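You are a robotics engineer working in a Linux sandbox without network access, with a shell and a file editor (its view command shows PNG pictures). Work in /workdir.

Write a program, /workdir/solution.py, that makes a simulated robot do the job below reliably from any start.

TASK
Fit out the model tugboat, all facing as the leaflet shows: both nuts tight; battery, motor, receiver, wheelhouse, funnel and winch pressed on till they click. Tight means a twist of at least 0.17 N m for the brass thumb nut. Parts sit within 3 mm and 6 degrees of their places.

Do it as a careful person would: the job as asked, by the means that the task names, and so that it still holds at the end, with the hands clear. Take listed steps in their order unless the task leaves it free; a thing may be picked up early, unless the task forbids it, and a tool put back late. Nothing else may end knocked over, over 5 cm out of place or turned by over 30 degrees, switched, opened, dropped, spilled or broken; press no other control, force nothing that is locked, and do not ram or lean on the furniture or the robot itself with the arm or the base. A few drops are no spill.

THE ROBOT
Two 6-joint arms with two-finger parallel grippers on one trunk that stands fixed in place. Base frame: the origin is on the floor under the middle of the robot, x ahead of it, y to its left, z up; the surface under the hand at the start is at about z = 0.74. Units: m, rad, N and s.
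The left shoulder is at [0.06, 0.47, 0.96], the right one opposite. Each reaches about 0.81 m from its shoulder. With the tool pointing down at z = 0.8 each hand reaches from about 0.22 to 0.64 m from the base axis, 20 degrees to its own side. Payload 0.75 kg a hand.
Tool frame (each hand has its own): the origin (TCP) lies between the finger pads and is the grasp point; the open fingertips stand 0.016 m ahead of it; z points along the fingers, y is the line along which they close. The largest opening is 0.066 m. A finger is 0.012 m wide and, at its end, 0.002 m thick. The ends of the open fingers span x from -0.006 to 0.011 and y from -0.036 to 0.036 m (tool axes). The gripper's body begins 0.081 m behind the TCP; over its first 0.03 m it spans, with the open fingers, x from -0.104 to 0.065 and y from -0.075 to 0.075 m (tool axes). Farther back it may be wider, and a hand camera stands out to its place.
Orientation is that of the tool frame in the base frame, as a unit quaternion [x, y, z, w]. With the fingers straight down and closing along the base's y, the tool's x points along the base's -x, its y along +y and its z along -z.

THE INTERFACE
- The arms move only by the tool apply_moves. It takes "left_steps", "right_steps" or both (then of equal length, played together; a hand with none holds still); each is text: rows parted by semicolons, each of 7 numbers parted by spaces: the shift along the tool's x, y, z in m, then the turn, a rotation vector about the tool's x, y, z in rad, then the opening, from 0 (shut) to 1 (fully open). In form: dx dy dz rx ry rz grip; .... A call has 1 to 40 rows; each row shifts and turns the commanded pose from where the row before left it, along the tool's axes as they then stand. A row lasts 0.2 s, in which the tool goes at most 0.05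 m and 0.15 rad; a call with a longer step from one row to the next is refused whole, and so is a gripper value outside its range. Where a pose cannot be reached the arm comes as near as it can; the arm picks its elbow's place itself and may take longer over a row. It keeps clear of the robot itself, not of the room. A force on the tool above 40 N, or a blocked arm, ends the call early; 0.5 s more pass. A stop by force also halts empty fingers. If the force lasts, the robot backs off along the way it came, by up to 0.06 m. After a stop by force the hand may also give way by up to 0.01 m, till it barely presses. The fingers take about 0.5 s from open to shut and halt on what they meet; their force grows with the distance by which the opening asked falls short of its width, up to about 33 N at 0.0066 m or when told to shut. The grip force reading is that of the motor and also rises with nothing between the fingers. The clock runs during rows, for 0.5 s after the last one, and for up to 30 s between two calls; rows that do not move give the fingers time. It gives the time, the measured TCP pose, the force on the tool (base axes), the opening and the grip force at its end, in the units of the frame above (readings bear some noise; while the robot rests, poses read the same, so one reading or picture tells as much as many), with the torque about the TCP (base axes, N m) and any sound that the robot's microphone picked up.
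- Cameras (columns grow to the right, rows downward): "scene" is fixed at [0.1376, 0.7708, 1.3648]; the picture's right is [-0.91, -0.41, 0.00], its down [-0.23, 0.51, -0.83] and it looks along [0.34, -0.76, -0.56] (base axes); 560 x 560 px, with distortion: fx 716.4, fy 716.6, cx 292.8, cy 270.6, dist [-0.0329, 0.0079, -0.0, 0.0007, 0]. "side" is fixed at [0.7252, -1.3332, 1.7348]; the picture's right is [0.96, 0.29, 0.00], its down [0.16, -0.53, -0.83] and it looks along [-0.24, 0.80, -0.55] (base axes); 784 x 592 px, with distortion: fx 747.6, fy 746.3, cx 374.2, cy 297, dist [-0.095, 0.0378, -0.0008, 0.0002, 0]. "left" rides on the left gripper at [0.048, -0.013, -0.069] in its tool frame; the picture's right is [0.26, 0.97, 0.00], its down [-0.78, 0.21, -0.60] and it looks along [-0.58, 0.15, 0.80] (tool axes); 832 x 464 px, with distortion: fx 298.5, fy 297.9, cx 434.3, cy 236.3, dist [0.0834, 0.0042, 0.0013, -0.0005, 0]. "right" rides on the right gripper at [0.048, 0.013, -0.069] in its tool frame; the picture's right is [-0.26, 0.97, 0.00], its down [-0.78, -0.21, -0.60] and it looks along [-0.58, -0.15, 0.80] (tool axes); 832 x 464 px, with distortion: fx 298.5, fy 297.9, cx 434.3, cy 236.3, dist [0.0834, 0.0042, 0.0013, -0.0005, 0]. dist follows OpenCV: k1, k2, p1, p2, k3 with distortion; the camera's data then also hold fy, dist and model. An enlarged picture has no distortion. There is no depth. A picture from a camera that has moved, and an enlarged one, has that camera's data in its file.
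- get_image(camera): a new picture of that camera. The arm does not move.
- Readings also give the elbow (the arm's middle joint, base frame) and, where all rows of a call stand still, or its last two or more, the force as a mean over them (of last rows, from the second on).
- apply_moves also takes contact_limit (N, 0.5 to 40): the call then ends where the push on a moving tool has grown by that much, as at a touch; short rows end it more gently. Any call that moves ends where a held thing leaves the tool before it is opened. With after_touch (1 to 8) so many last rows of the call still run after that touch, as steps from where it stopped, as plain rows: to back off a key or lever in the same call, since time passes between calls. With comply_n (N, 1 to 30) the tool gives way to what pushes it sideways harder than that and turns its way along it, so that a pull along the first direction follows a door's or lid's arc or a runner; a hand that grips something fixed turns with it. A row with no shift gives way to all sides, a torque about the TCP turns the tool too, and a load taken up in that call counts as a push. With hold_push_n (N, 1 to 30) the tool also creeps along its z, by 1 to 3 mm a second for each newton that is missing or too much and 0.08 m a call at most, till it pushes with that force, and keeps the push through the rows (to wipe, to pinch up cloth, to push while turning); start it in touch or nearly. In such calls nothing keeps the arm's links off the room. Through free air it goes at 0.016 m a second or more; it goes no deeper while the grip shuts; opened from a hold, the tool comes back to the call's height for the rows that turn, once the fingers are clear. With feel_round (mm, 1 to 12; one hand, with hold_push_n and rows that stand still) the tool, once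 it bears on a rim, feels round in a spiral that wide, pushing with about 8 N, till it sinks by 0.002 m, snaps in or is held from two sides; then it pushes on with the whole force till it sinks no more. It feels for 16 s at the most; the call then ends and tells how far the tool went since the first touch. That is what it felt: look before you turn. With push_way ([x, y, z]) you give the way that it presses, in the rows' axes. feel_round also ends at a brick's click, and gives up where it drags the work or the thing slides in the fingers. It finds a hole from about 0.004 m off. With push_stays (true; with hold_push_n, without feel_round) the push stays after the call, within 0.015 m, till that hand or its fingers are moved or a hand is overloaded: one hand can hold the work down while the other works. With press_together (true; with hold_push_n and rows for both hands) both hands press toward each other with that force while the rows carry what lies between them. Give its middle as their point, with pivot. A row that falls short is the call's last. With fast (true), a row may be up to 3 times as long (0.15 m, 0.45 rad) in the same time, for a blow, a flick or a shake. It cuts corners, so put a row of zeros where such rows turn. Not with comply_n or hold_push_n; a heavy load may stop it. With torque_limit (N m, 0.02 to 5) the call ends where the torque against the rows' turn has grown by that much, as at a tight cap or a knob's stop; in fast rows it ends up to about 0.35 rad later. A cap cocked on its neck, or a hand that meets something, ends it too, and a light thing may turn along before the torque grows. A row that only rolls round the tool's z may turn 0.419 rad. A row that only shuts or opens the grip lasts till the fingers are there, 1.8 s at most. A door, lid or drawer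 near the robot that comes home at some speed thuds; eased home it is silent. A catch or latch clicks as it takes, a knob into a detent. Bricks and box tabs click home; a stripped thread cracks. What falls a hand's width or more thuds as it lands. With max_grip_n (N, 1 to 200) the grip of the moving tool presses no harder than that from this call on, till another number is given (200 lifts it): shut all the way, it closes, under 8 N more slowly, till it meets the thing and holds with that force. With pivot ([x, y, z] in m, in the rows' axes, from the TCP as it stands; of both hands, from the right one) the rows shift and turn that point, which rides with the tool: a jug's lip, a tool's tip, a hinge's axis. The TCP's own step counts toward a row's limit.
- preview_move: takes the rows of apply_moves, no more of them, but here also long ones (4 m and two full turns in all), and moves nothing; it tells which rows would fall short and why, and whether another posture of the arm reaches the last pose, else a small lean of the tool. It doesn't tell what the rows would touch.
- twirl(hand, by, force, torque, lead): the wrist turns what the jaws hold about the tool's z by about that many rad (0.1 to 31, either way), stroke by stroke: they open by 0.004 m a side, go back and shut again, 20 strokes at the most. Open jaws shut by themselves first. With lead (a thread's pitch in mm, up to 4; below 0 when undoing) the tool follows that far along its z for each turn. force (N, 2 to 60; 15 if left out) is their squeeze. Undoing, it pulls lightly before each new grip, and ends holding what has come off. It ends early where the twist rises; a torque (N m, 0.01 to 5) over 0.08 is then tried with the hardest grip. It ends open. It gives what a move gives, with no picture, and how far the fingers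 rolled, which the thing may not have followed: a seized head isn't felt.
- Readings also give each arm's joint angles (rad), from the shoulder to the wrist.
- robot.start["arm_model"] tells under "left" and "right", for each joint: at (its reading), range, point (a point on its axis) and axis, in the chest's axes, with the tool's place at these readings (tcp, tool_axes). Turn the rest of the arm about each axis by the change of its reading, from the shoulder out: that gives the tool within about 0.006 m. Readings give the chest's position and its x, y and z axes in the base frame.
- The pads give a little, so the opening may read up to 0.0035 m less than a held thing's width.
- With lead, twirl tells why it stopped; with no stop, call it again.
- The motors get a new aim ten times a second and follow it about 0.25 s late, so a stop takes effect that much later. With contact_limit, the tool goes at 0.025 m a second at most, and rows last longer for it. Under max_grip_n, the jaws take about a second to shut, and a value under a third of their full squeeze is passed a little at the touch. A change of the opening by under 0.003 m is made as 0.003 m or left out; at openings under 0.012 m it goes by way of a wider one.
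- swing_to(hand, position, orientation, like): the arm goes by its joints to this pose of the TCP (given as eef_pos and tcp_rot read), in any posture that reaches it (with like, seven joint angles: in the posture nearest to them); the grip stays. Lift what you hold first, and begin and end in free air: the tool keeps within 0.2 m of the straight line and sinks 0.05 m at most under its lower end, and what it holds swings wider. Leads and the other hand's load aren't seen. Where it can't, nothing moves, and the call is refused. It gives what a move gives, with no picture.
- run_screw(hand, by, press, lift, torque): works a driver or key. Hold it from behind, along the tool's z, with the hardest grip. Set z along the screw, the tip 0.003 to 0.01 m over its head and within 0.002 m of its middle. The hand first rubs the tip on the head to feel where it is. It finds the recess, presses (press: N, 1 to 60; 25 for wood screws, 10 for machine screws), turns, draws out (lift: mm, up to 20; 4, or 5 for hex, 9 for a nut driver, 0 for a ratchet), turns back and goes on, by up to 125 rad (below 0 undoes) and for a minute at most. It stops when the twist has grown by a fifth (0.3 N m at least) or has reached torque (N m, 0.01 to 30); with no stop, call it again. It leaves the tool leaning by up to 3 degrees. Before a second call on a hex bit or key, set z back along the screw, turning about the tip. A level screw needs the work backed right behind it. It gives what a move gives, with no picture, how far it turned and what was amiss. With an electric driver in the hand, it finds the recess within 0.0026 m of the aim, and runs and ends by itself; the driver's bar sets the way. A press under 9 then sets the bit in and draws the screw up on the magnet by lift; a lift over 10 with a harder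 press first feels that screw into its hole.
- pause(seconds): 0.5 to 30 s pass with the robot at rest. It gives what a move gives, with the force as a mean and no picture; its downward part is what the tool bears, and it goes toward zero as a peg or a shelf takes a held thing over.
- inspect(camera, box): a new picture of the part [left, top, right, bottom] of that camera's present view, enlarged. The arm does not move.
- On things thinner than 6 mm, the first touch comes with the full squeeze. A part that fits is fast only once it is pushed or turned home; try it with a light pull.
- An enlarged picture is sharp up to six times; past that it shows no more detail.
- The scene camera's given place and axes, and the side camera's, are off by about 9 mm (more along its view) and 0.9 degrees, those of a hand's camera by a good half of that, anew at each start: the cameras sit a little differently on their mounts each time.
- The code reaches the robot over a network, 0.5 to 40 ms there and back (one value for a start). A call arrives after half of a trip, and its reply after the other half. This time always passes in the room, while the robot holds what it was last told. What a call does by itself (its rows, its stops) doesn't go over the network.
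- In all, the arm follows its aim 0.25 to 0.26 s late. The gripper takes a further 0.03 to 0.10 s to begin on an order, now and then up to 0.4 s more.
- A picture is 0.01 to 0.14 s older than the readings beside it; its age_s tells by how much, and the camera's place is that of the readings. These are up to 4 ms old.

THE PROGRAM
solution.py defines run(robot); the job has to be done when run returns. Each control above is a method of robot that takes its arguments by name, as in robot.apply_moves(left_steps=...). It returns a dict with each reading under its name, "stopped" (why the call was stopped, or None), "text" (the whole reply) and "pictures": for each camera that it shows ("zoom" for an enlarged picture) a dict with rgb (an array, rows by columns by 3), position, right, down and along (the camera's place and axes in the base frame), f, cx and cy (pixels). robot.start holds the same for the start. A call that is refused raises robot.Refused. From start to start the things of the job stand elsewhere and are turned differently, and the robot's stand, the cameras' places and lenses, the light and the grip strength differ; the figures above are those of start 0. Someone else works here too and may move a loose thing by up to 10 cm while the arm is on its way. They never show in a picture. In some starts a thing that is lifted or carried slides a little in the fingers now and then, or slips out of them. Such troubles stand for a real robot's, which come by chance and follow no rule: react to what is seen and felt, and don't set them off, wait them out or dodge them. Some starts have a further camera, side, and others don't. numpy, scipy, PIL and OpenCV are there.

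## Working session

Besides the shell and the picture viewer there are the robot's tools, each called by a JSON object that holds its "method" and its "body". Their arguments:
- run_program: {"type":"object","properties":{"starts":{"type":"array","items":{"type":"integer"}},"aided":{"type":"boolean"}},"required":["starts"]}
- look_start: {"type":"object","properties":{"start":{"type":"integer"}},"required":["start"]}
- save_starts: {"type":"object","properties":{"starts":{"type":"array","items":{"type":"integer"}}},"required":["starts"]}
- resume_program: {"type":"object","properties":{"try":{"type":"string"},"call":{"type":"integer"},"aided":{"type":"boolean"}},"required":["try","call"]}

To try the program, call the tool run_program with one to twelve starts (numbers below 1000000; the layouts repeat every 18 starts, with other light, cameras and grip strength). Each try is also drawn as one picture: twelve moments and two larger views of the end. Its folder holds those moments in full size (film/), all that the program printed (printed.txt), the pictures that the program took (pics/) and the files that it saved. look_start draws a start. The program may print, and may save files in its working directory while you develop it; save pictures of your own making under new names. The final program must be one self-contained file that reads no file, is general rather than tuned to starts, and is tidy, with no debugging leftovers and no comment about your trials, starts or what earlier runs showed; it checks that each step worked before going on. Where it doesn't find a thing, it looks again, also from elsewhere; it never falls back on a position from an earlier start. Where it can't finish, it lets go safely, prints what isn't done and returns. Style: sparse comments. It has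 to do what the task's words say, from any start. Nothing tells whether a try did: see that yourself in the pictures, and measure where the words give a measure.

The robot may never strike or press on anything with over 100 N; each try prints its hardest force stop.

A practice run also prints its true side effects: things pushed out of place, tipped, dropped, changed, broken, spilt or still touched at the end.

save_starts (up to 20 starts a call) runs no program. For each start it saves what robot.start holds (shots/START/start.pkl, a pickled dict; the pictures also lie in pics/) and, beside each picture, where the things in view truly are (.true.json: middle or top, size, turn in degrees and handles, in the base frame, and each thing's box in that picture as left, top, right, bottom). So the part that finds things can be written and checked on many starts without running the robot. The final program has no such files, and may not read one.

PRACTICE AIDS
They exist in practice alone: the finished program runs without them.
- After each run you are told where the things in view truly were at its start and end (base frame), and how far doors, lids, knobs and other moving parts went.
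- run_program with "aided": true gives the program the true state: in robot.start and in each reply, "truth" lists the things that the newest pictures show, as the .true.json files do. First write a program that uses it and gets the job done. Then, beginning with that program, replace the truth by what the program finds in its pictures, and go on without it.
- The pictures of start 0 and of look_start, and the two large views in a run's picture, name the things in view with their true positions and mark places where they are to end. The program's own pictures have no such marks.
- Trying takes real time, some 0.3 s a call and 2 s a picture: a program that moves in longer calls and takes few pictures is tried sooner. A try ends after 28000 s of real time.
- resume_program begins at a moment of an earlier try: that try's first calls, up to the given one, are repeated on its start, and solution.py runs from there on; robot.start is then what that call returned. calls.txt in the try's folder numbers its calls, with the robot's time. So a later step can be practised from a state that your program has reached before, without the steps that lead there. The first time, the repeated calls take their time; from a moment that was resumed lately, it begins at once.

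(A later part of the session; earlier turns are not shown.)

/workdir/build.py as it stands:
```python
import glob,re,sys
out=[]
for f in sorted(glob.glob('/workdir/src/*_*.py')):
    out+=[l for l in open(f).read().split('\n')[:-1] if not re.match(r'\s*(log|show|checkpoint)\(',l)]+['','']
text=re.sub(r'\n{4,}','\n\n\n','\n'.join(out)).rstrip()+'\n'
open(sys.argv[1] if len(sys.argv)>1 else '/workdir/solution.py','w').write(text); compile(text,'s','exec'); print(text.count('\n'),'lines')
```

```bash
cd /workdir; cat src/g_parts.py; cat src/k_scene.py; cat dev/rg.py; nproc
```

```text
# ---------------------------------------------------------------- the parts (mm, z from the foot)

def socket(length, width):
    return box(-length, length, -width, width, -0.02, 1)


def wheelhouse_solids():
    solids = paint(WHITE, box(-19, 19, -19, 19, 0, 32.3), block(-21.6, 21.6, 21.6, 32.3, 35, 1.5))
    solids += paint(FRAME, socket(9.8, 6.7))
    solids += paint(BRASS, roller(39.2, 4.3, -15.7, -6.1, 0.6, 0, 12))
    solids += paint(DOOR, box(18, 19.3, -6.1, 6.1, 1.7, 26.3))
    for c in (-11.5, 0, 11.5):
        solids += paint(DARK, box(-19.3, -18, c - 4.5, c + 4.5, 19.3, 28.6),
                        *(box(c - 4.5, c + 4.5, s * 18, s * 19.3, 19.3, 28.6) for s in (-1, 1)))
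    return solids


class Kind:
    """A sort of part. Seats are places in the hull's axes; depth is how far it sinks into one,
    and perch how much of that is left to press or screw once it is set in.
    A grip is (way of closing in degrees, width, the contact's middle, height of the fingertips).
    A hold, for a part that has tumbled, is (axis of closing, width, the contact's middle).
    Turns are the angles by which it may be turned and look the same."""

    def __init__(self, name, model, seats, depth, grips, holds=(), turns=(0,), clicks=False, perch=0):
        self.name, self.model, self.clicks = name, model, clicks
        self.depth, self.perch = depth * MM, max(perch, clicks) * MM
        self.seats = [shift(*np.multiply(seat, MM)) for seat in seats]
        self.grips, self.holds = grips, holds
        self.turns = np.array([flat((0, 0, 0), turn * DEG) for turn in turns])
        self.round = len(turns) > 2
        self.height = model.high[:, 2].max()
        self.crown = UP * 200 * (1 - model.entry(UP * 200, np.zeros((1, 3)))[0])
        self.radius = norm(model.points[:, :2]).max()
        self.shell = surface(model.points, 10 * MM)
        self.middle = np.average((model.low + model.high) / 2, 0, (model.high - model.low).prod(1))
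        self.size = norm(self.shell - self.middle).max()

    def unlike(self, A, B):
        """Above 1 where two poses of the part are plainly not the same."""
        D = inv(A) @ B @ self.turns
        turn = np.arccos(np.clip((np.trace(D, axis1=1, axis2=2).max() - 2) / 2, -1, 1))
        return max(norm(apply(A, self.middle) - apply(B, self.middle)) / (9 * MM), turn / (20 * DEG))

    def rests(self):
        """The poses that the part can topple into, the upright one first."""
        planes, downs = ConvexHull(self.model.points).equations, [-UP]
        for down in (*np.eye(3), *-np.eye(3)[:2], np.array([0.7, 0, -0.7])):
            for _ in range(12):
                down = planes[(planes[:, :3] @ down / -(planes[:, :3] @ self.middle + planes[:, 3])).argmax(), :3]
            if self.round:
                down = np.array([norm(down[:2]), 0, down[2]])
            alike = self.turns[:, :3, :3] @ down @ np.transpose(downs)
            if (alike if len(self.model.solids) > 1 else abs(alike)).max() < 0.97:
                downs.append(down)
        poses = [pose(turn_onto(down, -UP), UP * (self.model.points @ down).max()) for down in downs[1:]]
        return np.array([np.eye(4)] + [shift(*-apply(T, self.middle)[:2], 0) @ T for T in poses])

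    def resting(self):
        return [self.model] + [self.model.moved(T) for T in self.rests[1:]]

    def looks(self, rest):
        return [self.resting[rest], self.resting[rest].glinting] if self is NUT else [self.resting[rest]]


HULL = Kind('hull', hull_model(), [], 0, [(90, 5, (x, y, 75), 67) for x in (-22, 18) for y in (-53.6, 53.6)])
ANY_WAY, TOP_Z = range(0, 360, 15), RIM_Z + ROOF_Z
BAR = Kind('ballast bar', Model(paint(LEAD, box(-22, 22, -7, 7, 0, 16, 1))),
           [(-28, 34, FLOOR_Z), (-28, -34, FLOOR_Z)], 4.8, [(0, 44, (0, 0, 11), 8), (90, 14, (0, 0, 10), 5)],
           [(0, 44, (0, 0, 8)), (1, 14, (0, 0, 8)), (2, 16, (0, 0, 8))], (0, 180))
BATTERY = Kind('battery', Model(paint(YELLOW, block(-28, 28, 15, 0, 28.2, 4))
                                + paint(BLACK, block(12.8, 23.2, 15.15, 10.4, 28.35, 4),
                                        *(peg(18, y, 2.2, -0.02, 1, n=12) for y in (-6, 6)))),
               [(-37, 0, FLOOR_Z)], 3.8, [(90, 30, (0, 0, 16), 8), (0, 56, (0, 0, 16), 8)],
               [(0, 56, (0, 0, 14)), (1, 30, (0, 0, 14)), (2, 28, (0, 0, 14))], clicks=True)
MOTOR = Kind('motor', Model(paint(BLACK, box(-17, 17, -13, 13, 0, 11.3), roller(19, 10.3, -21, -17.5, 0.6, 0))
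                            + paint(STEEL, roller(19, 12, -18, 18, 3, 0))
                            + paint(RED, roller(19, 4.05, 18, 31, 0.7, 0, 12))),
             [(37, 0, FLOOR_Z)], 5.7, [(90, 26, (0, 0, 9), 4), (0, 50, (5, 0, 19), 9)],
             [(0, 52, (5, 0, 19)), (1, 26, (0, 0, 9)), (1, 24, (0, 0, 19)), (2, 31, (0, 0, 15.5))], clicks=True)
SERVO = Kind('servo', Model(paint(BLUE, box(-11.5, 11.5, -6, 6, 0, 21.7), peg(5.5, 0, 4.8, 21.7, 27, 0.6))
                            + paint(WHITE, box(3, 8, -10, 10, 27, 29))),
             [(95.1, 20, FLOOR_Z)], 7.7, [(0, 23, (0, 0, 16), 11), (90, 12, (-6, 0, 15), 10)],
             [(0, 23, (0, 0, 12)), (0, 23, (0, 2, 12)), (0, 23, (0, -2, 12)),
              (1, 12, (-3, 0, 12)), (2, 22, (-7, 0, 11)), (2, 29, (5, 0, 14.5))])
RECEIVER = Kind('receiver', Model(paint(RED, block(-11, 11, 16, 0, 15.6, 1.5))
                                  + paint(BLACK, box(-5.9, 5.9, -9.9, 9.9, 15, 16)) + paint(DOOR, socket(3.2, 9.2))),
                [(-91, 0, FLOOR_Z)], 5.7, [(90, 32, (0, 0, 9), 4), (0, 22, (0, 0, 9), 4)],
                [(0, 22, (0, 0, 8)), (1, 32, (0, 0, 8)), (2, 16, (0, 0, 8))], (0, 180), True)
DECK = Kind('deck', deck_model(), [(0, 0, RIM_Z)], STUD_TOP - RIM_Z, [(90, 44, (0, 0, 14), 7)])
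NUT = Kind('thumb nut', Model(paint(BRASS, lathe((0, 0, 0), [(7, 0), (12.5, 5.5), (12.5, 16)], n=32))
                              + paint(DARK, drum(3.3, -0.02, 16.02))),
           [(x, 0, RIM_Z + PLATE_Z) for x in (-STUD_X, STUD_X)], STUD_TOP - RIM_Z - PLATE_Z,
           [(90, 25, (0, 0, 10), 5)], [(1, 25, (0, 0, 10)), (2, 16, (0, 0, 8))], ANY_WAY, perch=7)
WHEELHOUSE = Kind('wheelhouse', Model(wheelhouse_solids()), [(-51, 0, TOP_Z)], 8,
                  [(90, 40, (0, 0, 24), 20), (0, 40, (0, 0, 24), 20)],
                  [(0, 40, (0, 0, 18)), (1, 40, (0, 0, 18)), (2, 35, (6, 0, 17.5))], clicks=True)
FUNNEL = Kind('funnel', Model([(drum(13, a, b), colour) for a, b, colour in
                               ((0, 20, ORANGE), (20, 28, WHITE), (28, 34, ORANGE), (34, 42, BLACK))]
                              + paint(DOOR, drum(4.6, -0.02, 1))),
              [(3, 0, TOP_Z)], 8, [(90, 26, (0, 0, 26), 18)], [(1, 26, (0, 0, 21)), (2, 42, (0, 0, 21))], ANY_WAY, True)
WINCH = Kind('winch', Model(paint(BLACK, box(-10, 10, -14, 14, 0, 9.3),
                                  *(lathe((0, 0, 16.8), [(9, s * 9.5), (9, s * 11.5)], 1) for s in (-1, 1)))
                            + paint(ROPE, lathe((0, 0, 16.8), [(6, -9.5), (6, 9.5)], 1))),
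             [(49.3, 0, TOP_Z)], 8, [(90, 28, (0, 0, 7), 3.5), (0, 20, (0, 0, 7), 3.5)],
             [(0, 20, (0, 0, 8)), (1, 28, (0, 0, 8)), (1, 24, (0, 0, 17)), (2, 24, (0, 0, 12))], (0, 180), True)
KINDS = (BAR, BATTERY, MOTOR, SERVO, RECEIVER, DECK, NUT, WHEELHOUSE, FUNNEL, WINCH)
SMALL = [kind for kind in KINDS if kind is not DECK]
VIVID = (BATTERY, RECEIVER)
ON_SIDE = np.abs(BAR.rests[:, 2, 1]).argmax()



# ---------------------------------------------------------------- what is known of the table

SURVEY = ((0.28, 0.1, 1.0, 0, 15), (0.3, 0.12, 0.98, -70, 10), (0.3, 0.0, 1.0, 0, 0), (0.42, 0.1, 1.0, -60, 10),
          (0.45, 0.1, 0.98, 60, 0), (0.5, 0.15, 1.0, 0, 20), (0.52, 0.2, 0.98, -90, 0), (0.52, 0.3, 1.0, 0, 15),
          (0.4, 0.3, 1.0, 0, 20), (0.3, 0.3, 1.0, 0, 10))
STILL = spread(1, 1, 1, 0.1, 0.1, 0.3)
LYING = spread(2.5, 2.5, 0.5, 0.3, 0.3, 4)
PERCHED = spread(3, 3, 4, 10, 10, 6)
WORKPLACE = np.array([0.35, 0, TABLE])


class Scene:
    busy = attempt = None

    def __init__(self, robot):
        self.robot = robot
        self.arms = [Arm(robot, side) for side in ('left', 'right')]
        self.sightings, self.things = [], []

    def others(self, thing=None):
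        return [other for other in self.things if other is not thing and not other.lost]

    def park(self, arm):
        arm.travel(upright((0.27, np.sign(arm.chain.shoulder[1]) * 0.5, 1.02)))

    def use(self, arm):
        if arm is not self.busy:
            self.park(self.arms[arm is self.arms[0]])
            self.busy = arm

    def learn(self, view, place, found):
        self.sightings.append(Sighting(view.arm.calibration, view.q, place, found))
        adjust([arm.calibration for arm in self.arms], self.sightings)

    def survey(self):
        views = []
        for arm in self.arms:
            self.use(arm)
            side = np.sign(arm.chain.shoulder[1])
            for x, y, z, yaw, pitch in SURVEY:
                arm.travel(upright((x, side * y, z), side * yaw * DEG, pitch * DEG))
                views.append(arm.picture())
        return views

    def search(self, kind, pattern, views, height, foot=0.0):
        best = None
        for T in match(pattern, views, height, foot, keep=4):
            view = max(views, key=lambda v: visible(v, apply(T, kind.model.points[::10]))[1].sum())
            found = settle(kind.model, [view], inv(camera(view)) @ T, doubt(view, T, spread(3, 3, 1, 0.1, 0.1, 2)),
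                           own_fingers(view))
            if best is None or found.support + found.lengthwise > best[0].support + best[0].lengthwise:
                best = found, view, T
        return best

    def confirm(self, kind, place, view):
        found = settle(kind.model, [view], inv(camera(view)) @ place.T, doubt(view, place.T, STILL), own_fingers(view))
        if found.support > 0.35 and found.count > 40:
            self.learn(view, place, found)

    def calibrate(self, views):
        """Finds the deck and the hull, and from them where the hands and their cameras truly are."""
        P, deck = plan_grid(0.01), None

        def green(view):
            tone, weight = flatten(view, P)
            return weight.any() and ((greenness(tone, weight) > 0.5) * weight).sum()

        for arm in self.arms:
            own = sorted((v for v in views if v.arm is arm), key=green, reverse=True)
            self.learn(own[0], None, find_fingers(own))
            found, view, T = self.search(DECK, DECK_PATTERN, own[:1], PLATE_Z * MM)
            deck = deck or Place(T)
            self.learn(view, deck, found)
            for view in own[1:]:
                self.confirm(DECK, deck, view)
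        found, best, T = self.search(HULL, HULL_PATTERN, views, RIM_Z * MM)
        hull = Place(T)
        self.learn(best, hull, found)
        for view in views:
            if view is not best:
                self.confirm(HULL, hull, view)
        self.hull, self.deck = Thing(HULL, hull.T), Thing(DECK, deck.T)
        self.hull.seat = np.eye(4)
        self.things += [self.hull, self.deck]

    def outlooks(self, spot, earlier):
        """The poses from which a hand can look at a spot: (merit, arm, pose)."""
        for arm, yaw, pitch in itertools.product(self.arms, range(0, 360, 20), range(-50, 21, 10)):
            T, mount = upright((0, 0, 0), yaw * DEG, pitch * DEG), arm.calibration.mount
            eye, sight = apply(T, mount[:3, 3]), T[:3, :3] @ mount[:3, :3] @ (0, -0.2, 1)
            T[:3, 3] = spot - eye + sight * (TRAVEL + eye[2] - spot[2]) / sight[2]
            eye += T[:3, 3]
            if arm.chain.allows(T) and self.table.room(apply(T, hand_points(FULL_OPEN))).min() > 0.02:
                back = inv(self.hull.T)
                hidden = np.isfinite(HULL.model.entry(apply(back, eye), apply(back, spot[None]), 0.02)[0][0])
                used = sum(np.exp(-norm(camera(view)[:3, 3] - eye) / 0.06) for view in earlier)
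                yield -sight[2] / norm(sight) - 0.3 * hidden - 0.3 * used + 0.03 * (arm is self.busy), arm, T

    def look_at(self, spot, earlier=(), enlarged=False):
        """A steep, clear view of a spot, or of the nearest one that allows it, from elsewhere than the earlier ones."""
        options = []
        for share in np.linspace(0, 1, 16):
            options = options or list(self.outlooks(spot + share * (WORKPLACE - spot), earlier))
        _, arm, T = max(options, key=lambda option: option[0])
        self.use(arm)
        arm.opening = FULL_OPEN
        arm.travel(T)
        view = arm.picture()
        if enlarged:
            middle = np.clip(visible(view, spot[None])[0][0], view.size / 6, view.size * 5 / 6)
            view = arm.picture([*(middle - view.size / 6), *(middle + view.size / 6)])
        find_ground(view, self.others())
        return view

    def look_behind_hull(self, views):
        spots = [p for p in apply(self.hull.T, level(inset(OUTLINE, -45), 5) * MM) if p[0] > self.hull.T[0, 3] + 0.07]
        for _ in range(3):
            seen = sum(worth(view, np.array(spots), self.things)[1] for view in views)
            if seen.min() < 1.5:
                views.append(self.look_at(spots[seen.argmin()], views))

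    def identify(self, views, spots):
        """What stands at the spots, by its looks and its edges: (score, kind, pose)."""
        guesses, found = recognise(views, spots, self.table, self.things), []
        for kind in SMALL:
            for score, _, T in [guess for guess in guesses if guess[1] is kind][:len(kind.seats) + 3]:
                found.append((score + self.bear_out(Thing(kind, T), 0, T, views, 3)[0] / 2, kind, T))
        return found

    def find_parts(self, views):
        """Finds every small part; doubtful ones get a closer look."""
        for view in views:
            find_ground(view, self.things)
        self.table = Table(views, self.things)
        self.look_behind_hull(views)
        self.table = Table(views, self.things)
        found, looked = self.identify(views, self.table.spots), []
        for _ in range(6):
            doubts = [spot for kind in SMALL for spot in doubtful(kind, found)
                      if all(norm(spot - other) > 0.03 for other in looked)]
            if not doubts:
                break
            log('doubt', np.round(doubts[0], 3))
            looked.append(doubts[0])
            views.append(self.look_at(doubts[0], views))
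            found = [f for f in found if norm(f[2][:3, 3] - doubts[0]) > 0.03]
            found += self.identify(views, self.table.spots[norm(self.table.spots - doubts[0]) < 0.025])
        log('found', ' '.join(f'{kind.name[:3]}{score * 100:.0f}' for score, kind, _ in sorted(found, key=lambda f: -f[0])))
        for kind in SMALL:
            poses = [T for score, T in ranked(kind, found) if score > 0.66]
            for k in range(len(kind.seats)):
                thing = Thing(kind, poses[k] if k < len(poses) else flat(WORKPLACE))
                thing.lost = k >= len(poses)
                self.things.append(thing)
        self.table = Table(views, self.others())

    def in_sight(self, view, thing, T=None):
        """All that may hide a thing from the view, in the camera's axes."""
        back, spot = inv(camera(view)), (thing.T if T is None else T)[:2, 3]
        near = [other for other in self.others(thing)
                if norm(other.T[:2, 3] - spot) < other.kind.radius + thing.kind.radius + 0.13]
        return [(other.model, back @ other.T) for other in near] + own_fingers(view)

    def locate(self, view, thing, cov):
        due = inv(camera(view)) @ thing.T
        found = settle(thing.model, [view], due, doubt(view, thing.T, cov), self.in_sight(view, thing))
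        log('locate', thing.kind.name, round(found.support, 2), round(found.lengthwise, 2), found.count, fm(gap(thing.T, camera(view) @ found.T)))
        return found

    def ground(self, P, thing):
        """The points P, moved up or down to the table, the deck or the boat."""
        P, eye = level(P[:, :2], TABLE), P.mean(0) + UP * 100
        under = [other for other in self.others(thing) if other.kind is DECK or other.seat is not None]
        shares = [other.model.entry(apply(inv(other.T), eye), apply(inv(other.T), P))[0] for other in under]
        share = np.min([np.ones(len(P)), *shares], 0)
        return P + (1 - share[:, None]) * (eye - P)

    def bear_out(self, thing, rest, T, views, count=2):
        """How well the best views bear out that a part lies in a rest at T, and its fitted pose.
        Vivid colours score high even on a mere picture of something else."""
        kind, others, scores = thing.kind, self.others(thing), []
        points, cov = apply(T, kind.resting[rest].points), LYING if T[2, 3] < TABLE + 4 * MM else PERCHED
        for view in sorted(views, key=lambda view: worth(view, points, others)[1].mean())[-count:]:
            around, fits = self.in_sight(view, thing, T), []
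            for model in kind.looks(rest):
                found = settle(model, [view], inv(camera(view)) @ T, doubt(view, T, cov), around)
                fits.append((found.support / 2 + resemblance(view, model, found.T, kind.size + 7 * MM, around), found))
            score, found = max(fits, key=lambda pair: pair[0])
            scores.append(score)
        return np.mean(scores) - 0.25 * (kind in VIVID), camera(view) @ found.T @ kind.rests[rest]

    def seek(self, thing, views, spots, count, rejected=()):
        """The likeliest pose of a small part near the spots, and how well it shows."""
        kind, results = thing.kind, [(0.0, thing.T)]
        rests = [k for k in range(len(kind.rests)) if (kind, k) != (BAR, ON_SIDE)] if thing.fallen else [thing.rest]
        guesses = guess_poses(kind, rests, views, self.ground(spots, thing), self.others(thing), count)
        if not thing.lost:
            guesses.append(thing.settled())
        for rest, T in guesses:
            score, T = self.bear_out(thing, rest, T, views)
            known = not thing.lost and kind.unlike(T, thing.T) < 1
            doubts = sum(norm(spot - apply(T, kind.middle)) < 0.025 for spot in (*thing.missed, *rejected))
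            results.append((score - 0.1 * doubts + 0.02 * (rest == 0) + 0.06 * known, T))
        log('seek', kind.name, ' '.join('%.2f/%.0f' % (s, np.arccos(min(T[2, 2], 1)) / DEG) for s, T in sorted(results, key=lambda r: -r[0])[:5]))
        return max(results, key=lambda result: result[0])

from t20 import *
import contextlib
class Dummy:
    class Refused(Exception): pass
    n=0
    def __init__(s,k): s.start=pickle.load(open(f'/workdir/shots/{k}/start.pkl','rb'))
    def swing_to(s,**k): raise s.Refused()
def runs():
    best={}
    for r in sorted(glob.glob('/workdir/runs/0[1-9]*_start*')):
        n,k=os.path.basename(r).split('_start'); 
        if int(n)>=18 and open(r+'/calls.txt').read().count('get_image')>=20 and os.path.exists(f'/workdir/shots/{k}/start.pkl') and int(n) not in (21,22,23,25,26,27,28,29,30,31,32,33,34,36,37,39,40,47): best[int(k)]=r
    return best
RUNS=runs()
def pics(k):
    V=views_of(RUNS[k]); return [V[n] for n in sorted(V)]
def boot(k):
    f=f'/workdir/v/rg/{k}.pkl'; P=pics(k)
    if not os.path.exists(f):
        robot=Dummy(k); job=Job(robot); views=[mkview(job,p,.066) for p in P[:20]]; job.calibrate(views); dump(f[:-4],job,job)
    job=load(f); job.robot=types.SimpleNamespace(n=0)
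    views=[mkview(job,p,.066) for p in P[:20]]
    extra=[mkview(job,p,.066) for p in P[20:28] if 'zoom' not in p]
    extra=list(itertools.takewhile(lambda v:abs(v.arm.chain.tool(v.q)[2,3]-TRAVEL)<.015,extra))
    job.unseen=[]
    def look_at(spot,earlier=(),enlarged=False):
        c=[v for v in extra if not any(v is e for e in earlier) and worth(v,spot[None],job.things[:2])[1][0]>.8]
        if not c: job.unseen.append(spot); c=[copy.copy(max(views,key=lambda v:worth(v,spot[None],job.things[:2])[1][0]))]
        v=c[0]; job.outlook_count=len(list(job.outlooks(spot,earlier))); assert job.outlook_count or print("no outlook",spot) or 1; find_ground(v,job.others()); return v
    job.look_at=look_at
    return job,views
import types
def truth(job,k):
    L=truth_things(k); H=[t for t in L if t.kind is HULL]
    if k%18!=k:
        out={}
        for f in glob.glob(f'/workdir/shots/{k}/pics/*.true.json'):
            for t in json.load(open(f))['things']: out[t['name'],tuple(t['centre'])]=t
    off=shift(*(job.hull.T[:3,3]-H[0].T[:3,3]))
    for t in L: t.T=off@t.T
    return L,off
def check(job,k):
    L,off=truth(job,k); bad=[]
    for t in job.things[2:]:
        c=[u for u in L if u.kind is t.kind]
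        d=min([norm((u.T-t.T)[:2,3]) for u in c],default=9); 
        if t.lost: bad.append(f'{t.kind.name} LOST')
        elif d>.012: bad.append(f'{t.kind.name} at {np.round(t.T[:2,3],2)}'+(' (no truth)' if len(c)<len(t.kind.seats) else ' WRONG'))
    return bad,norm(off[:2,3])
if __name__=='__main__':
    ks=[int(a) for a in sys.argv[1:]] if sys.argv[1] not in('a','b') else sorted(RUNS)['ab'.index(sys.argv[1])::2]
    for k in ks:
        out=[]; lib.log=lambda *a:out.append(a); t0=time.time()
        job,views=boot(k); job.find_parts(views); bad,off=check(job,k)
        print(k,f'L{k%18}','%.0fs'%(time.time()-t0),'off %.0f'%(off*1e3),'doubts',sum(o[0]=='doubt' for o in out),'unseen',len(job.unseen),[o[1] for o in out if o[0]=='found'][0][:130],bad or '',flush=True)
2
```

```bash
cd /workdir; cat src/ia_recognise.py; python3 build.py /tmp/new.py; diff sol_056.py /tmp/new.py
```

```text
# ---------------------------------------------------------------- telling the loose parts apart

CELL, DOT, SKETCH, BEARINGS = 3 * MM, 2 * MM, 21, 36


def unhidden(view, P, things):
    uv, shown = visible(view, P)
    for thing in things:
        back = inv(thing.T)
        shown[shown] = thing.model.entry(apply(back, camera(view)[:3, 3]), apply(back, P[shown]), 7 * MM)[0] > 1
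    return uv, shown


def worth(view, P, things):
    """How good a look the view has at the points P."""
    uv, shown = unhidden(view, P, things)
    sight = camera(view)[:3, 3] - P
    steep = sight[..., 2] / norm(sight)
    return uv, shown * (steep > 0.45) * steep ** 2 * 0.3 / np.maximum(norm(sight), 0.2)


def oddness(tone):
    light = tone.mean(-1)
    return np.hypot(norm(tone - light[..., None]) / 0.13, light / np.where(light > 0, 0.4, 0.6))


def find_ground(view, things):
    """Gives the view its tones relative to the bare table's, and how unlike bare table each pixel is."""
    P = plan_grid(0.01)
    uv, shown = unhidden(view, P[(P[..., 0] > 0.22) & (P[..., 0] < 0.66) & (np.abs(P[..., 1]) < 0.38)], things)
    tone, edges = view.blurred(1.0), norm(view.field(0))
    ground = np.median(sample(tone, uv[shown]), 0) if shown.sum() > 20 else np.log(np.add(TABLE_GREY, 24))
    small, busy = (cv2.resize(a, None, fx=0.125, fy=0.125, interpolation=cv2.INTER_AREA) for a in (tone, edges))
    for _ in range(3):
        weight = np.float32((busy < 0.1) & (oddness(small - ground) < 0.7))[..., None] + 1e-4
        ground = (cv2.GaussianBlur(weight * small + 1e-3 * ground, (0, 0), 6)
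                  / (cv2.GaussianBlur(weight, (0, 0), 6)[..., None] + 1e-3))
    view.relative = tone - cv2.resize(np.float32(ground), tuple(view.size))
    odd = np.minimum(np.maximum(oddness(view.relative) ** 2, 3 * edges), 1)
    view.clutter = cv2.morphologyEx(np.float32(odd), cv2.MORPH_CLOSE, np.ones((9, 9)))


def clutter_map(views, things):
    """The share of the views in which each cell of the table is not bare, and how well the cell is seen."""
    total, weights = 0, 0
    for view in views:
        uv, weight = worth(view, plan_grid(CELL) + UP * 4 * MM, things)
        total, weights = total + weight * sample(view.clutter, uv), weights + weight
    return (total + 1e-3) / (weights + 1e-3), weights


def disc(diameter):
    return cv2.getStructuringElement(cv2.MORPH_ELLIPSE, (int(diameter / CELL) | 1,) * 2)


def broad(mask, diameter):
    return cv2.morphologyEx(np.uint8(mask), cv2.MORPH_OPEN, disc(diameter)) > 0


def distance(mask):
    """From each cell to the mask's edge; below 0 inside."""
    outside, inside = (cv2.distanceTransform(np.uint8(part), cv2.DIST_L2, 5) for part in (~mask, mask))
    return (outside - inside) * CELL


def clearance(things, P):
    return np.min([thing.model.room(apply(inv(thing.T), P)) for thing in things], 0)


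class Table:
    """The table top, and what else than the known things stands on it."""

    LOW, SLOPE = 0.085, 1.8

    def __init__(self, views, things):
        P = plan_grid(CELL)
        share, weight = clutter_map(views, things)
        known = clearance(things, P + UP * 2 * MM) < 12 * MM
        labels = cv2.connectedComponents(np.uint8(~broad(share > 0.6, 0.014) | known), connectivity=4)[1]
        bare = labels == np.bincount(labels[known]).argmax()
        top = np.zeros(bare.shape, np.uint8)
        rectangle = cv2.minAreaRect(cv2.findNonZero(np.uint8(broad(bare, 0.03))))
        cv2.fillConvexPoly(top, np.int32(cv2.boxPoints(rectangle)), 1)
        self.corner, self.edge, self.taken = P[0, 0, :2], -distance(top > 0), ~bare & (top > 0)
        self.open = (self.edge > 0) & (distance(bare) < 0.09)
        self.spots = P[self.open & broad((share > 0.65) & (weight > 0.02), 0.015) & ~known]
        self.bare = np.float32(bare & (share < 0.55) | known)
        self.to_known, self.to_loose = np.full((2, *bare.shape), np.inf)
        for thing in things:
            self.account_for(thing)

    def account_for(self, thing):
        """What was seen where this thing is no longer counts as something else."""
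        away = clearance([thing], plan_grid(CELL) + UP * 2 * MM)
        self.to_known = np.minimum(self.to_known, away)
        if thing.kind is not DECK:
            self.to_loose = np.minimum(self.to_loose, away)
        known = self.to_known < 12 * MM
        apart = (distance(known) > 0.035) & (self.edge > 0.045)
        wide = broad(self.taken & ~known & (self.to_loose > 0.024), 0.075)
        self.other = distance(wide | broad(self.taken & apart, 0.03))

    def at(self, grid, P):
        return sample(grid, ((P[..., :2] - self.corner) / CELL)[..., ::-1])

    def room(self, P):
        """Level distance from the other things, which are taken to be the taller the broader they are."""
        height = P[..., 2] - TABLE
        return self.at(self.other, P) + (height > self.LOW) * height / self.SLOPE


def screen(middle, sight, half):
    """A square of dots facing along the sight, and its axes."""
    right = np.cross(UP, sight) / norm(np.cross(UP, sight))
    axes = np.array([np.cross(sight, right), right])
    return middle + (np.indices((2 * half + 1,) * 2).transpose(1, 2, 0) - half) @ axes * DOT, axes


def traits(tone):
    """Hue, lightness and edges of a small picture, each kept within bounds."""
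    tone = cv2.GaussianBlur(np.float32(tone), (0, 0), 0.6)
    hue = tone[..., :3] @ np.array([[0.7, -0.4], [0, 0.8], [-0.7, -0.4]])
    light = tone[..., :3].mean(2)
    gx, gy = np.gradient(tone, axis=(0, 1))
    xx, yy, xy = (gx * gx).sum(2), (gy * gy).sum(2), (gx * gy).sum(2)
    edges = np.dstack([xx - yy, 2 * xy]) / (xx + yy + 0.09 ** 2)[..., None]
    return np.float32(np.dstack([hue / np.hypot(norm(hue), 0.3)[..., None], 0.6 * light / np.hypot(light, 0.6), edges]))


@functools.lru_cache(60)
def sketches(model, slope, far):
    """The traits of a model seen from each bearing at a slope, and the dots that tell of it."""
    looks, windows = [], []
    for bearing in np.arange(BEARINGS) * 2 * np.pi / BEARINGS:
        sight = rot(UP * bearing) @ [np.cos(slope), 0, np.sin(slope)]
        dots = screen(UP * 15 * MM, sight, SKETCH)[0]
        t, face = (a.reshape(dots.shape[:2]) for a in model.entry(UP * 15 * MM + far * sight, dots.reshape(-1, 3)))
        hit = np.isfinite(t)
        tone = model.tones[face] - np.log(np.add(TABLE_GREY, 24))
        looks.append(traits(np.dstack([tone, np.full(hit.shape, 0.4)]) * hit[..., None]))
        windows.append(cv2.dilate(np.float32(hit), cv2.getStructuringElement(cv2.MORPH_ELLIPSE, (9, 9))))
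    looks, windows = np.array(looks), np.array(windows)
    return looks.reshape(BEARINGS, -1), (looks ** 2).sum(3).reshape(BEARINGS, -1), windows.reshape(BEARINGS, -1)


def likeness(models, views, spots, things):
    """For spots close together: how much each model, at each yaw, looks like what the views show."""
    middle = spots.mean(0) + UP * 15 * MM
    near = middle + box(-12, 12, -12, 12, -12, 0) * MM
    best = sorted(((worth(view, near, things)[1].mean(), i) for i, view in enumerate(views)), reverse=True)
    total, weights = np.zeros((len(spots), len(models), BEARINGS)), 0.03
    for weight, i in best[:5]:
        if weight <= 0.2 * best[0][0]:
            break
        sight = camera(views[i])[:3, 3] - middle
        dots, axes = screen(middle, sight / norm(sight), SKETCH + 12)
        uv, shown = unhidden(views[i], dots - sight / norm(sight) * 5 * MM, things)
        seen = traits(sample(views[i].relative, visible(views[i], dots)[0])) * shown[..., None]
        corners = np.round((spots - spots.mean(0)) @ axes.T / DOT).astype(int).clip(-12, 12) + 12
        seen, power, shown = (np.array([a[r:r + 2 * SKETCH + 1, c:c + 2 * SKETCH + 1].ravel() for r, c in corners])
                              for a in (seen, (seen ** 2).sum(2), np.float32(shown)))
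        slope = min(round(np.arcsin(sight[2] / norm(sight)) / DEG / 10) * 10, 88) * DEG
        order = (round(np.arctan2(sight[1], sight[0]) / (2 * np.pi) * BEARINGS) - np.arange(BEARINGS)) % BEARINGS
        for k, model in enumerate(models):
            looks, powers, windows = sketches(model, slope, 0.3 if norm(sight) > 0.19 else 0.12)
            due = shown @ powers.T
            share = weight * (due / powers.sum(1)) ** 2
            alike = seen @ looks.T / np.sqrt((due + 1) * (power @ windows.T + 0.15 * due + 1))
            total[:, k] += (share * alike)[:, order]
            weights = weights + np.eye(len(models))[k][:, None] * share[:, None, order]
    return total / weights


def has_bore(views, T, things):
    """Tells a thumb nut from a domed one by the dark hole in its top."""
    centres = apply(T, level(np.indices((7, 7)).reshape(2, -1).T - 3, 16) * MM)
    total, weights = 0, 1e-3
    for view in views:
        uv, weight = worth(view, centres, things)
        if weight.min() > 0:
            light = view.relative.mean(2)
            around = sample(light, visible(view, centres[:, None] + circle(0, 7 * MM, n=10))[0])
            total += weight.mean() * np.clip((around.min(1) - sample(light, uv)).max(), 0, 0.4)
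            weights += weight.mean()
    return total / weights > 0.2


def tiles(spots):
    cells = (spots - spots.min(0, initial=9)) // (0.0331, 0.0331, 0.012)
    labels = np.unique(cells, axis=0, return_inverse=True)[1].ravel()
    return [spots[labels == label] for label in set(labels)]


def recognise(views, spots, table, things):
    """What stands at the spots, the likeliest first: (likeness, kind, pose)."""
    guesses, found = [], []
    for group in tiles(spots):
        score = likeness([kind.model for kind in SMALL], views, group, things)
        for k, kind in enumerate(SMALL):
            spot, yaw = np.unravel_index(score[:, k].argmax(), score[:, k].shape)
            bare = table.at(table.bare, group[spot] + circle(0, kind.radius + 18 * MM)).mean()
            T = flat(group[spot], yaw * 2 * np.pi / BEARINGS)
            guesses.append((score[spot, k, yaw] - 0.15 * (1 - bare), kind, T))
    for score, kind, T in sorted(guesses, key=lambda guess: -guess[0]):
        apart = (norm((T - S)[:2, 3]) > 0.7 * (kind.radius + other.radius) + 4 * MM for _, other, S in found)
        if score > 0.22 and all(apart):
            found.append((score, kind, T))
    return [(score, kind, T) for score, kind, T in found if kind is not NUT or has_bore(views, T, things)]


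def ranked(kind, found):
    return sorted(((score, T) for score, other, T in found if other is kind), key=lambda pair: -pair[0])


def doubtful(kind, found):
    """The places of the last part of a kind and of its rival, if it shows poorly or they are hard to choose between."""
    pair = ranked(kind, found)[len(kind.seats) - 1:][:2]
    clear = pair and pair[0][0] > max([0.78] + [score + 0.15 for score, _ in pair[1:]])
    return [] if clear else [T[:3, 3] for score, T in pair if score > 0.5]


def guess_poses(kind, rests, views, spots, things, count):
    """The likeliest distinct ways for a part to lie at one of the spots, in one of the given rests:
    (rest, level pose) pairs."""
    guesses, kept = [], []
    rests, models = zip(*((rest, model) for rest in rests for model in kind.looks(rest)))
    for group in tiles(spots):
        score = likeness(models, views, group, things)
        best = score.max(0)
        for k, yaw in np.argwhere((best >= np.roll(best, 1, 1)) & (best > np.roll(best, -1, 1)) & (best > 0.12)):
            guesses.append((best[k, yaw], rests[k], flat(group[score[:, k, yaw].argmax()], yaw * 2 * np.pi / BEARINGS)))
    for _, rest, T in sorted(guesses, key=lambda guess: -guess[0]):
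        if len(kept) < count and all(kind.unlike(T @ kind.rests[rest], S @ kind.rests[other]) > 1 for other, S in kept):
            kept.append((rest, T))
    return kept


def resemblance(view, model, T, size, others):
    """How far the view differs from one of the others alone in the way that a model at T would make it differ.
    Poses are in the camera's axes; the last of the others is the fingers."""
    middle = apply(T, (model.low.min(0) + model.high.max(0)) / 2)
    ticks = np.linspace(-size, size, 61)
    X = middle + np.stack(np.meshgrid(ticks, ticks), -1) @ np.linalg.svd(middle[None])[2][1:]
    _, tone, _, index = cast([(model, T), *others], X.reshape(-1, 3))
    behind = cast(others, X.reshape(-1, 3))[1]
    uv, index, grey = view.project(X), index.reshape(X.shape[:2]), np.log(np.add(TABLE_GREY, 24))
    hidden = cv2.dilate(np.uint8(index == len(others)), np.ones((5, 5))) > 0
    window = (norm(X - middle) < size) & view.inside(uv) & ~hidden
    bare = traits(behind.reshape(X.shape) - grey)
    due = (traits(np.dstack([tone.reshape(X.shape) - grey, 0.3 * (index == 0)])) - bare)[window]
    seen = (traits(sample(view.relative, uv)) - bare)[window]
    return (due * seen).sum() / np.sqrt(((due ** 2).sum() + 3) * ((seen ** 2).sum() + 3))

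2481 lines
1926c1926
<     def seek(self, thing, views, spots, count):
---
>     def seek(self, thing, views, spots, count, rejected=()):
1936c1936
<             doubts = sum(norm(spot - apply(T, kind.middle)) < 0.025 for spot in thing.missed)
---
>             doubts = sum(norm(spot - apply(T, kind.middle)) < 0.025 for spot in (*thing.missed, *rejected))
1998,1999c1998,2000
<     def find_part(self, thing, views, spot, radius):
<         others = self.others(thing)
---
>     def find_part(self, thing, views, spot, radius, rejected):
>         """The pose of a small part, if a close look bears it out. Places where it does not are added to rejected."""
>         others, enough = self.others(thing), 0.62 - 0.04 * thing.give
2008,2009c2009,2010
<             score, T = self.seek(thing, views, spots, 14)
<             if score < 0.5:
---
>             score, T = self.seek(thing, views, spots, 14, rejected)
>             if score < enough - 0.12:
2015c2016
<             if score > 0.62:
---
>             if score > enough:
2017c2018
<             thing.missed += (spot,)
---
>             rejected.append(spot)
2031c2032
<         spot, views = laid(thing.T)[:3, 3], []
---
>         spot, views, rejected = laid(thing.T)[:3, 3], [], []
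2039c2040,2043
<             T = self.find_part(thing, views, spot, radius) if thing.kind in SMALL else self.find_boat(thing, views)
---
>             if thing.kind in SMALL:
>                 T = self.find_part(thing, views, spot, radius, rejected)
>             else:
>                 T = self.find_boat(thing, views)
```

```bash
cd /workdir; sed -n 1,130p src/l_hands.py; cat dev/r3.py; echo ------; cat dev/r4.py
```

```text
# ---------------------------------------------------------------- taking and placing

NUDGED = spread(4, 4, 0.7, 0.2, 0.2, 1.5)
GRIPPED = spread(0.7, 0.7, 0.2, 0.6, 0.6, 1)
SLID = spread(3, 3, 3, 5, 5, 5)
SEATED = spread(1.5, 1.5, 1.5, 2, 2, 2)
ON_STUD = spread(0.6, 0.6, 3, 0.5, 0.5, 0.1)
AROUND = level(np.indices((16, 16)).reshape(2, -1).T - 7.5, 0) * 2 * MM
TWIST = 0.25


def overlap(thing, tool):
    """How far the fingertips reach down past a thing's top."""
    return thing.top - apply(tool, TIP)[2] + 5 * MM * abs(tool[2, 0])


class Hands(Scene):
    def planner(self, thing):
        return Planner(self.arms, self.table, thing, self.others(thing))

    def move_boat(self, T):
        for thing in self.things:
            if thing.seat is not None:
                thing.T = T @ thing.seat

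    def see_large(self, view, thing, cov):
        """The pose of the hull or deck. Its sides still match after a move along them, so its ends must match too."""
        found, strict = self.locate(view, thing, cov), 1 / (1 + len(thing.missed))
        if found.support < 0.24 + 0.12 * strict or found.lengthwise < 0.24 * strict:
            thing.missed += (thing.middle,)
            raise Lost(thing if thing.seat is None else self.hull)
        return camera(view) @ found.T

    def see_boat(self, view, cov=NUDGED):
        self.move_boat(laid(self.hull.T))
        base = self.hull if self.deck.seat is None else self.deck
        self.move_boat(self.see_large(view, base, cov) @ inv(base.seat))

    def see_after_knock(self):
        self.see_boat(self.look_at(raised(self.hull.T, RIM_Z * MM)[:3, 3]), NUDGED * 4)
        if self.deck.seat is None:
            self.see_lying(self.look_at(self.deck.middle), self.deck)

    def see_lying(self, view, thing):
        if thing.seat is not None:
            self.see_boat(view)
        elif thing.kind is DECK:
            thing.T = rested(thing.T)
            thing.T = self.see_large(view, thing, NUDGED if thing.T[2, 3] < TABLE + MM else PERCHED)
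        else:
            find_ground(view, self.others())
            score, T = self.seek(thing, [view], thing.middle + AROUND, 12 if thing.fallen else 3)
            if score < (0.5 if thing.fallen else 0.4):
                thing.missed += (thing.middle,)
                raise Lost(thing)
            thing.T = T

    def find_part(self, thing, views, spot, radius, rejected):
        """The pose of a small part, if a close look bears it out. Places where it does not are added to rejected."""
        others, enough = self.others(thing), 0.62 - 0.04 * thing.give
        for view in views:
            find_ground(view, others)
        P = plan_grid(CELL)
        share, seen = clutter_map(views, others)
        boat = clearance([self.hull, self.deck], P + UP * 2 * MM) < 0.02
        odd = (share > 0.55) & (seen > 0.02) & (clearance(others, P + UP * 2 * MM) > 4 * MM)
        spots = P[(boat | broad(odd, 0.009)) & (norm(P - spot) < radius) & self.table.open]
        for _ in range(2 if len(spots) else 0):
            score, T = self.seek(thing, views, spots, 14, rejected)
            if score < enough - 0.12:
                break
            spot, close = apply(T, thing.kind.middle), []
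            for _ in range(2):
                close.append(self.look_at(spot, close, enlarged=True))
            score, T = self.seek(thing, close, spot + AROUND, 14)
            show(self, close[-1], 'close', [Thing(thing.kind, T)], 1)
            if score > enough:
                return T
            rejected.append(spot)

    def find_boat(self, thing, views):
        """The pose of the hull or the loose deck; a fallen deck may lie on the hull."""
        base = self.deck if self.deck.seat is not None else thing
        pattern, height = (DECK_PATTERN, PLATE_Z) if base is self.deck else (HULL_PATTERN, RIM_Z)
        feet = [base.seat[2, 3]] if base.seat is not None else [0, 0.04, 0.088] if base.fallen else [0]
        found, view, _ = max((self.search(base.kind, pattern, views, height * MM, foot) for foot in feet),
                             key=lambda result: result[0].support + result[0].lengthwise)
        log('again', found.support, found.lengthwise, found.count)
        if found.support > 0.45 and found.lengthwise > 0.24:
            return camera(view) @ found.T @ inv(np.eye(4) if base.seat is None else base.seat)

    def find_again(self, thing):
        """Looks for a thing round the place where it was last known, then over the whole table."""
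        spot, views, rejected = laid(thing.T)[:3, 3], [], []
        for radius in (0.11, 0.2, 1.0):
            if radius < 1:
                for _ in range(2):
                    views.append(self.look_at(spot, views))
            else:
                views += self.survey()
                self.look_behind_hull(views)
            if thing.kind in SMALL:
                T = self.find_part(thing, views, spot, radius, rejected)
            else:
                T = self.find_boat(thing, views)
            if T is not None:
                thing.T, thing.lost = T, False
                if thing.kind in SMALL:
                    self.table.account_for(thing)
                return self.move_boat(self.hull.T)
        raise Stuck(f'the {thing.kind.name} is not to be found')

    def see_held(self, view):
        """Measures how the held part sits in the fingers."""
        arm, thing = view.arm, view.arm.held
        mount = arm.calibration.mount
        firm, slid = (settle(thing.model, [view], inv(mount) @ grip, cov, self.in_sight(view, thing))
                      for grip, cov in ((arm.first_grip, GRIPPED), (arm.grip, SLID)))
        log('held', thing.kind.name, round(firm.support, 2), firm.count, fm(gap(arm.first_grip, mount @ firm.T)), 'slid', round(slid.support, 2), slid.count, fm(gap(arm.first_grip, mount @ slid.T)))
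        arm.grip = mount @ firm.T
        if slid.support > firm.support + 0.07:
            arm.grip = arm.first_grip = mount @ slid.T
        thing.T = arm.T @ arm.grip

    def approach(self, arm, thing, grasp):
        """Hovers over a thing; False if it turns out to lie otherwise than was planned for."""
        self.use(arm)
        planned, goal = thing.T, levelled(thing.T @ grasp.T)
from rg import *
k=176; R='/workdir/runs/060_start176'; RUNS[k]=R
f='/workdir/v/rg/176b.pkl'
if not os.path.exists(f):
    job,views=boot(k); job.find_parts(views); del job.look_at; job.robot=types.SimpleNamespace(n=0); dump(f[:-4],job,job)
job=load(f); job.robot=types.SimpleNamespace(n=0)
def V(n):
    p=glob.glob(f'{R}/pics/{n}_*.png')[0]
    v=mkview(job,p,.066); return v
off=job.hull.T[:3,3]-(flat((.518,.011,TABLE),-90*DEG)@shift(.0044,0,0))[:3,3]
job.hull.T=shift(*off)@flat((.431,.014,TABLE),-87*DEG)@shift(.0044,0,0); job.deck.T=shift(*off)@flat((.301,.003,TABLE),-91*DEG)@shift(.0044,0,0)
v=V(243)
for t in(job.hull,job.deck): t.T=laid(camera(v)@job.locate(v,t,NUDGED).T)
bars=[t for t in job.things if t.kind is BAR]; bars[0].seat=BAR.seats[0]; job.move_boat(job.hull.T)
bar=bars[1]; bar.lost=bar.fallen=True; T=shift(*off)@flat((.322,.192,TABLE),161*DEG)
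def prep(ns):
    vs=[V(n) for n in ns]
    for v in vs: find_ground(v,job.others(bar))
    return vs
if __name__=='__main__':
  for ns in((241,243),(247,250),(253,256),(265,269),(272,275)):
    vs=prep(ns); s,S=job.seek(bar,vs,apply(T,BAR.middle)+AROUND,14); print(ns,round(s,2),fm(gap(T,S)))
    for n,v in zip(ns,vs):
        around=job.in_sight(v,bar,T); o=''
        for m in(BAR.model,BAR.model.glinting):
            f=settle(m,[v],inv(camera(v))@T,doubt(v,T,LYING),around); o+=' sup %.2f res %.2f'%(f.support,resemblance(v,m,f.T,BAR.size+7*MM,around))
        print('   ',n,o,fm(gap(T,camera(v)@f.T)))
        if n in(247,250): cv2.imwrite(f'../v/h{n}.png',overlay(v,[(BAR.model,f.T)],around))
------
from r3 import *
G=int(sys.argv[1])
if G: Kind.looks=lambda self,rest:[self.resting[rest],self.resting[rest].glinting] if self in(NUT,BAR) else [self.resting[rest]]
def wide(ns,spot,radius,away=0):
    views=prep(ns); others=job.others(bar); P=plan_grid(CELL); share,seen=clutter_map(views,others)
    boat=clearance([job.hull,job.deck],P+UP*2*MM)<.02
    odd=(share>.55)&(seen>.02)&(clearance(others,P+UP*2*MM)>4*MM)
    spots=P[(boat|broad(odd,.009))&(norm(P-spot)<radius)&job.table.open&(norm(P-T[:3,3])>=away)]
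    t0=time.time(); s,S=job.seek(bar,views,spots,14); print('  ->',ns[:4],radius,'away' if away else '',round(s,2),np.round(S[:3,3],3),'%.0fs'%(time.time()-t0),flush=True)
sv=[int(os.path.basename(f).split('_')[0]) for f in sorted(glob.glob(R+'/pics/*.png'))]; sv=[n for n in sv if 278<=n<=319]
for away in(0,.045):
    wide((241,243),T[:3,3],.11,away); wide((241,243,260,262),T[:3,3],.2,away); wide([241,243,260,262]+sv,T[:3,3],1,away)
for ns in((247,250),(265,269)):
    s,S=job.seek(bar,prep(ns),apply(T,BAR.middle)+AROUND,14); print('  ->',ns,round(s,2),fm(gap(T,S)))
```

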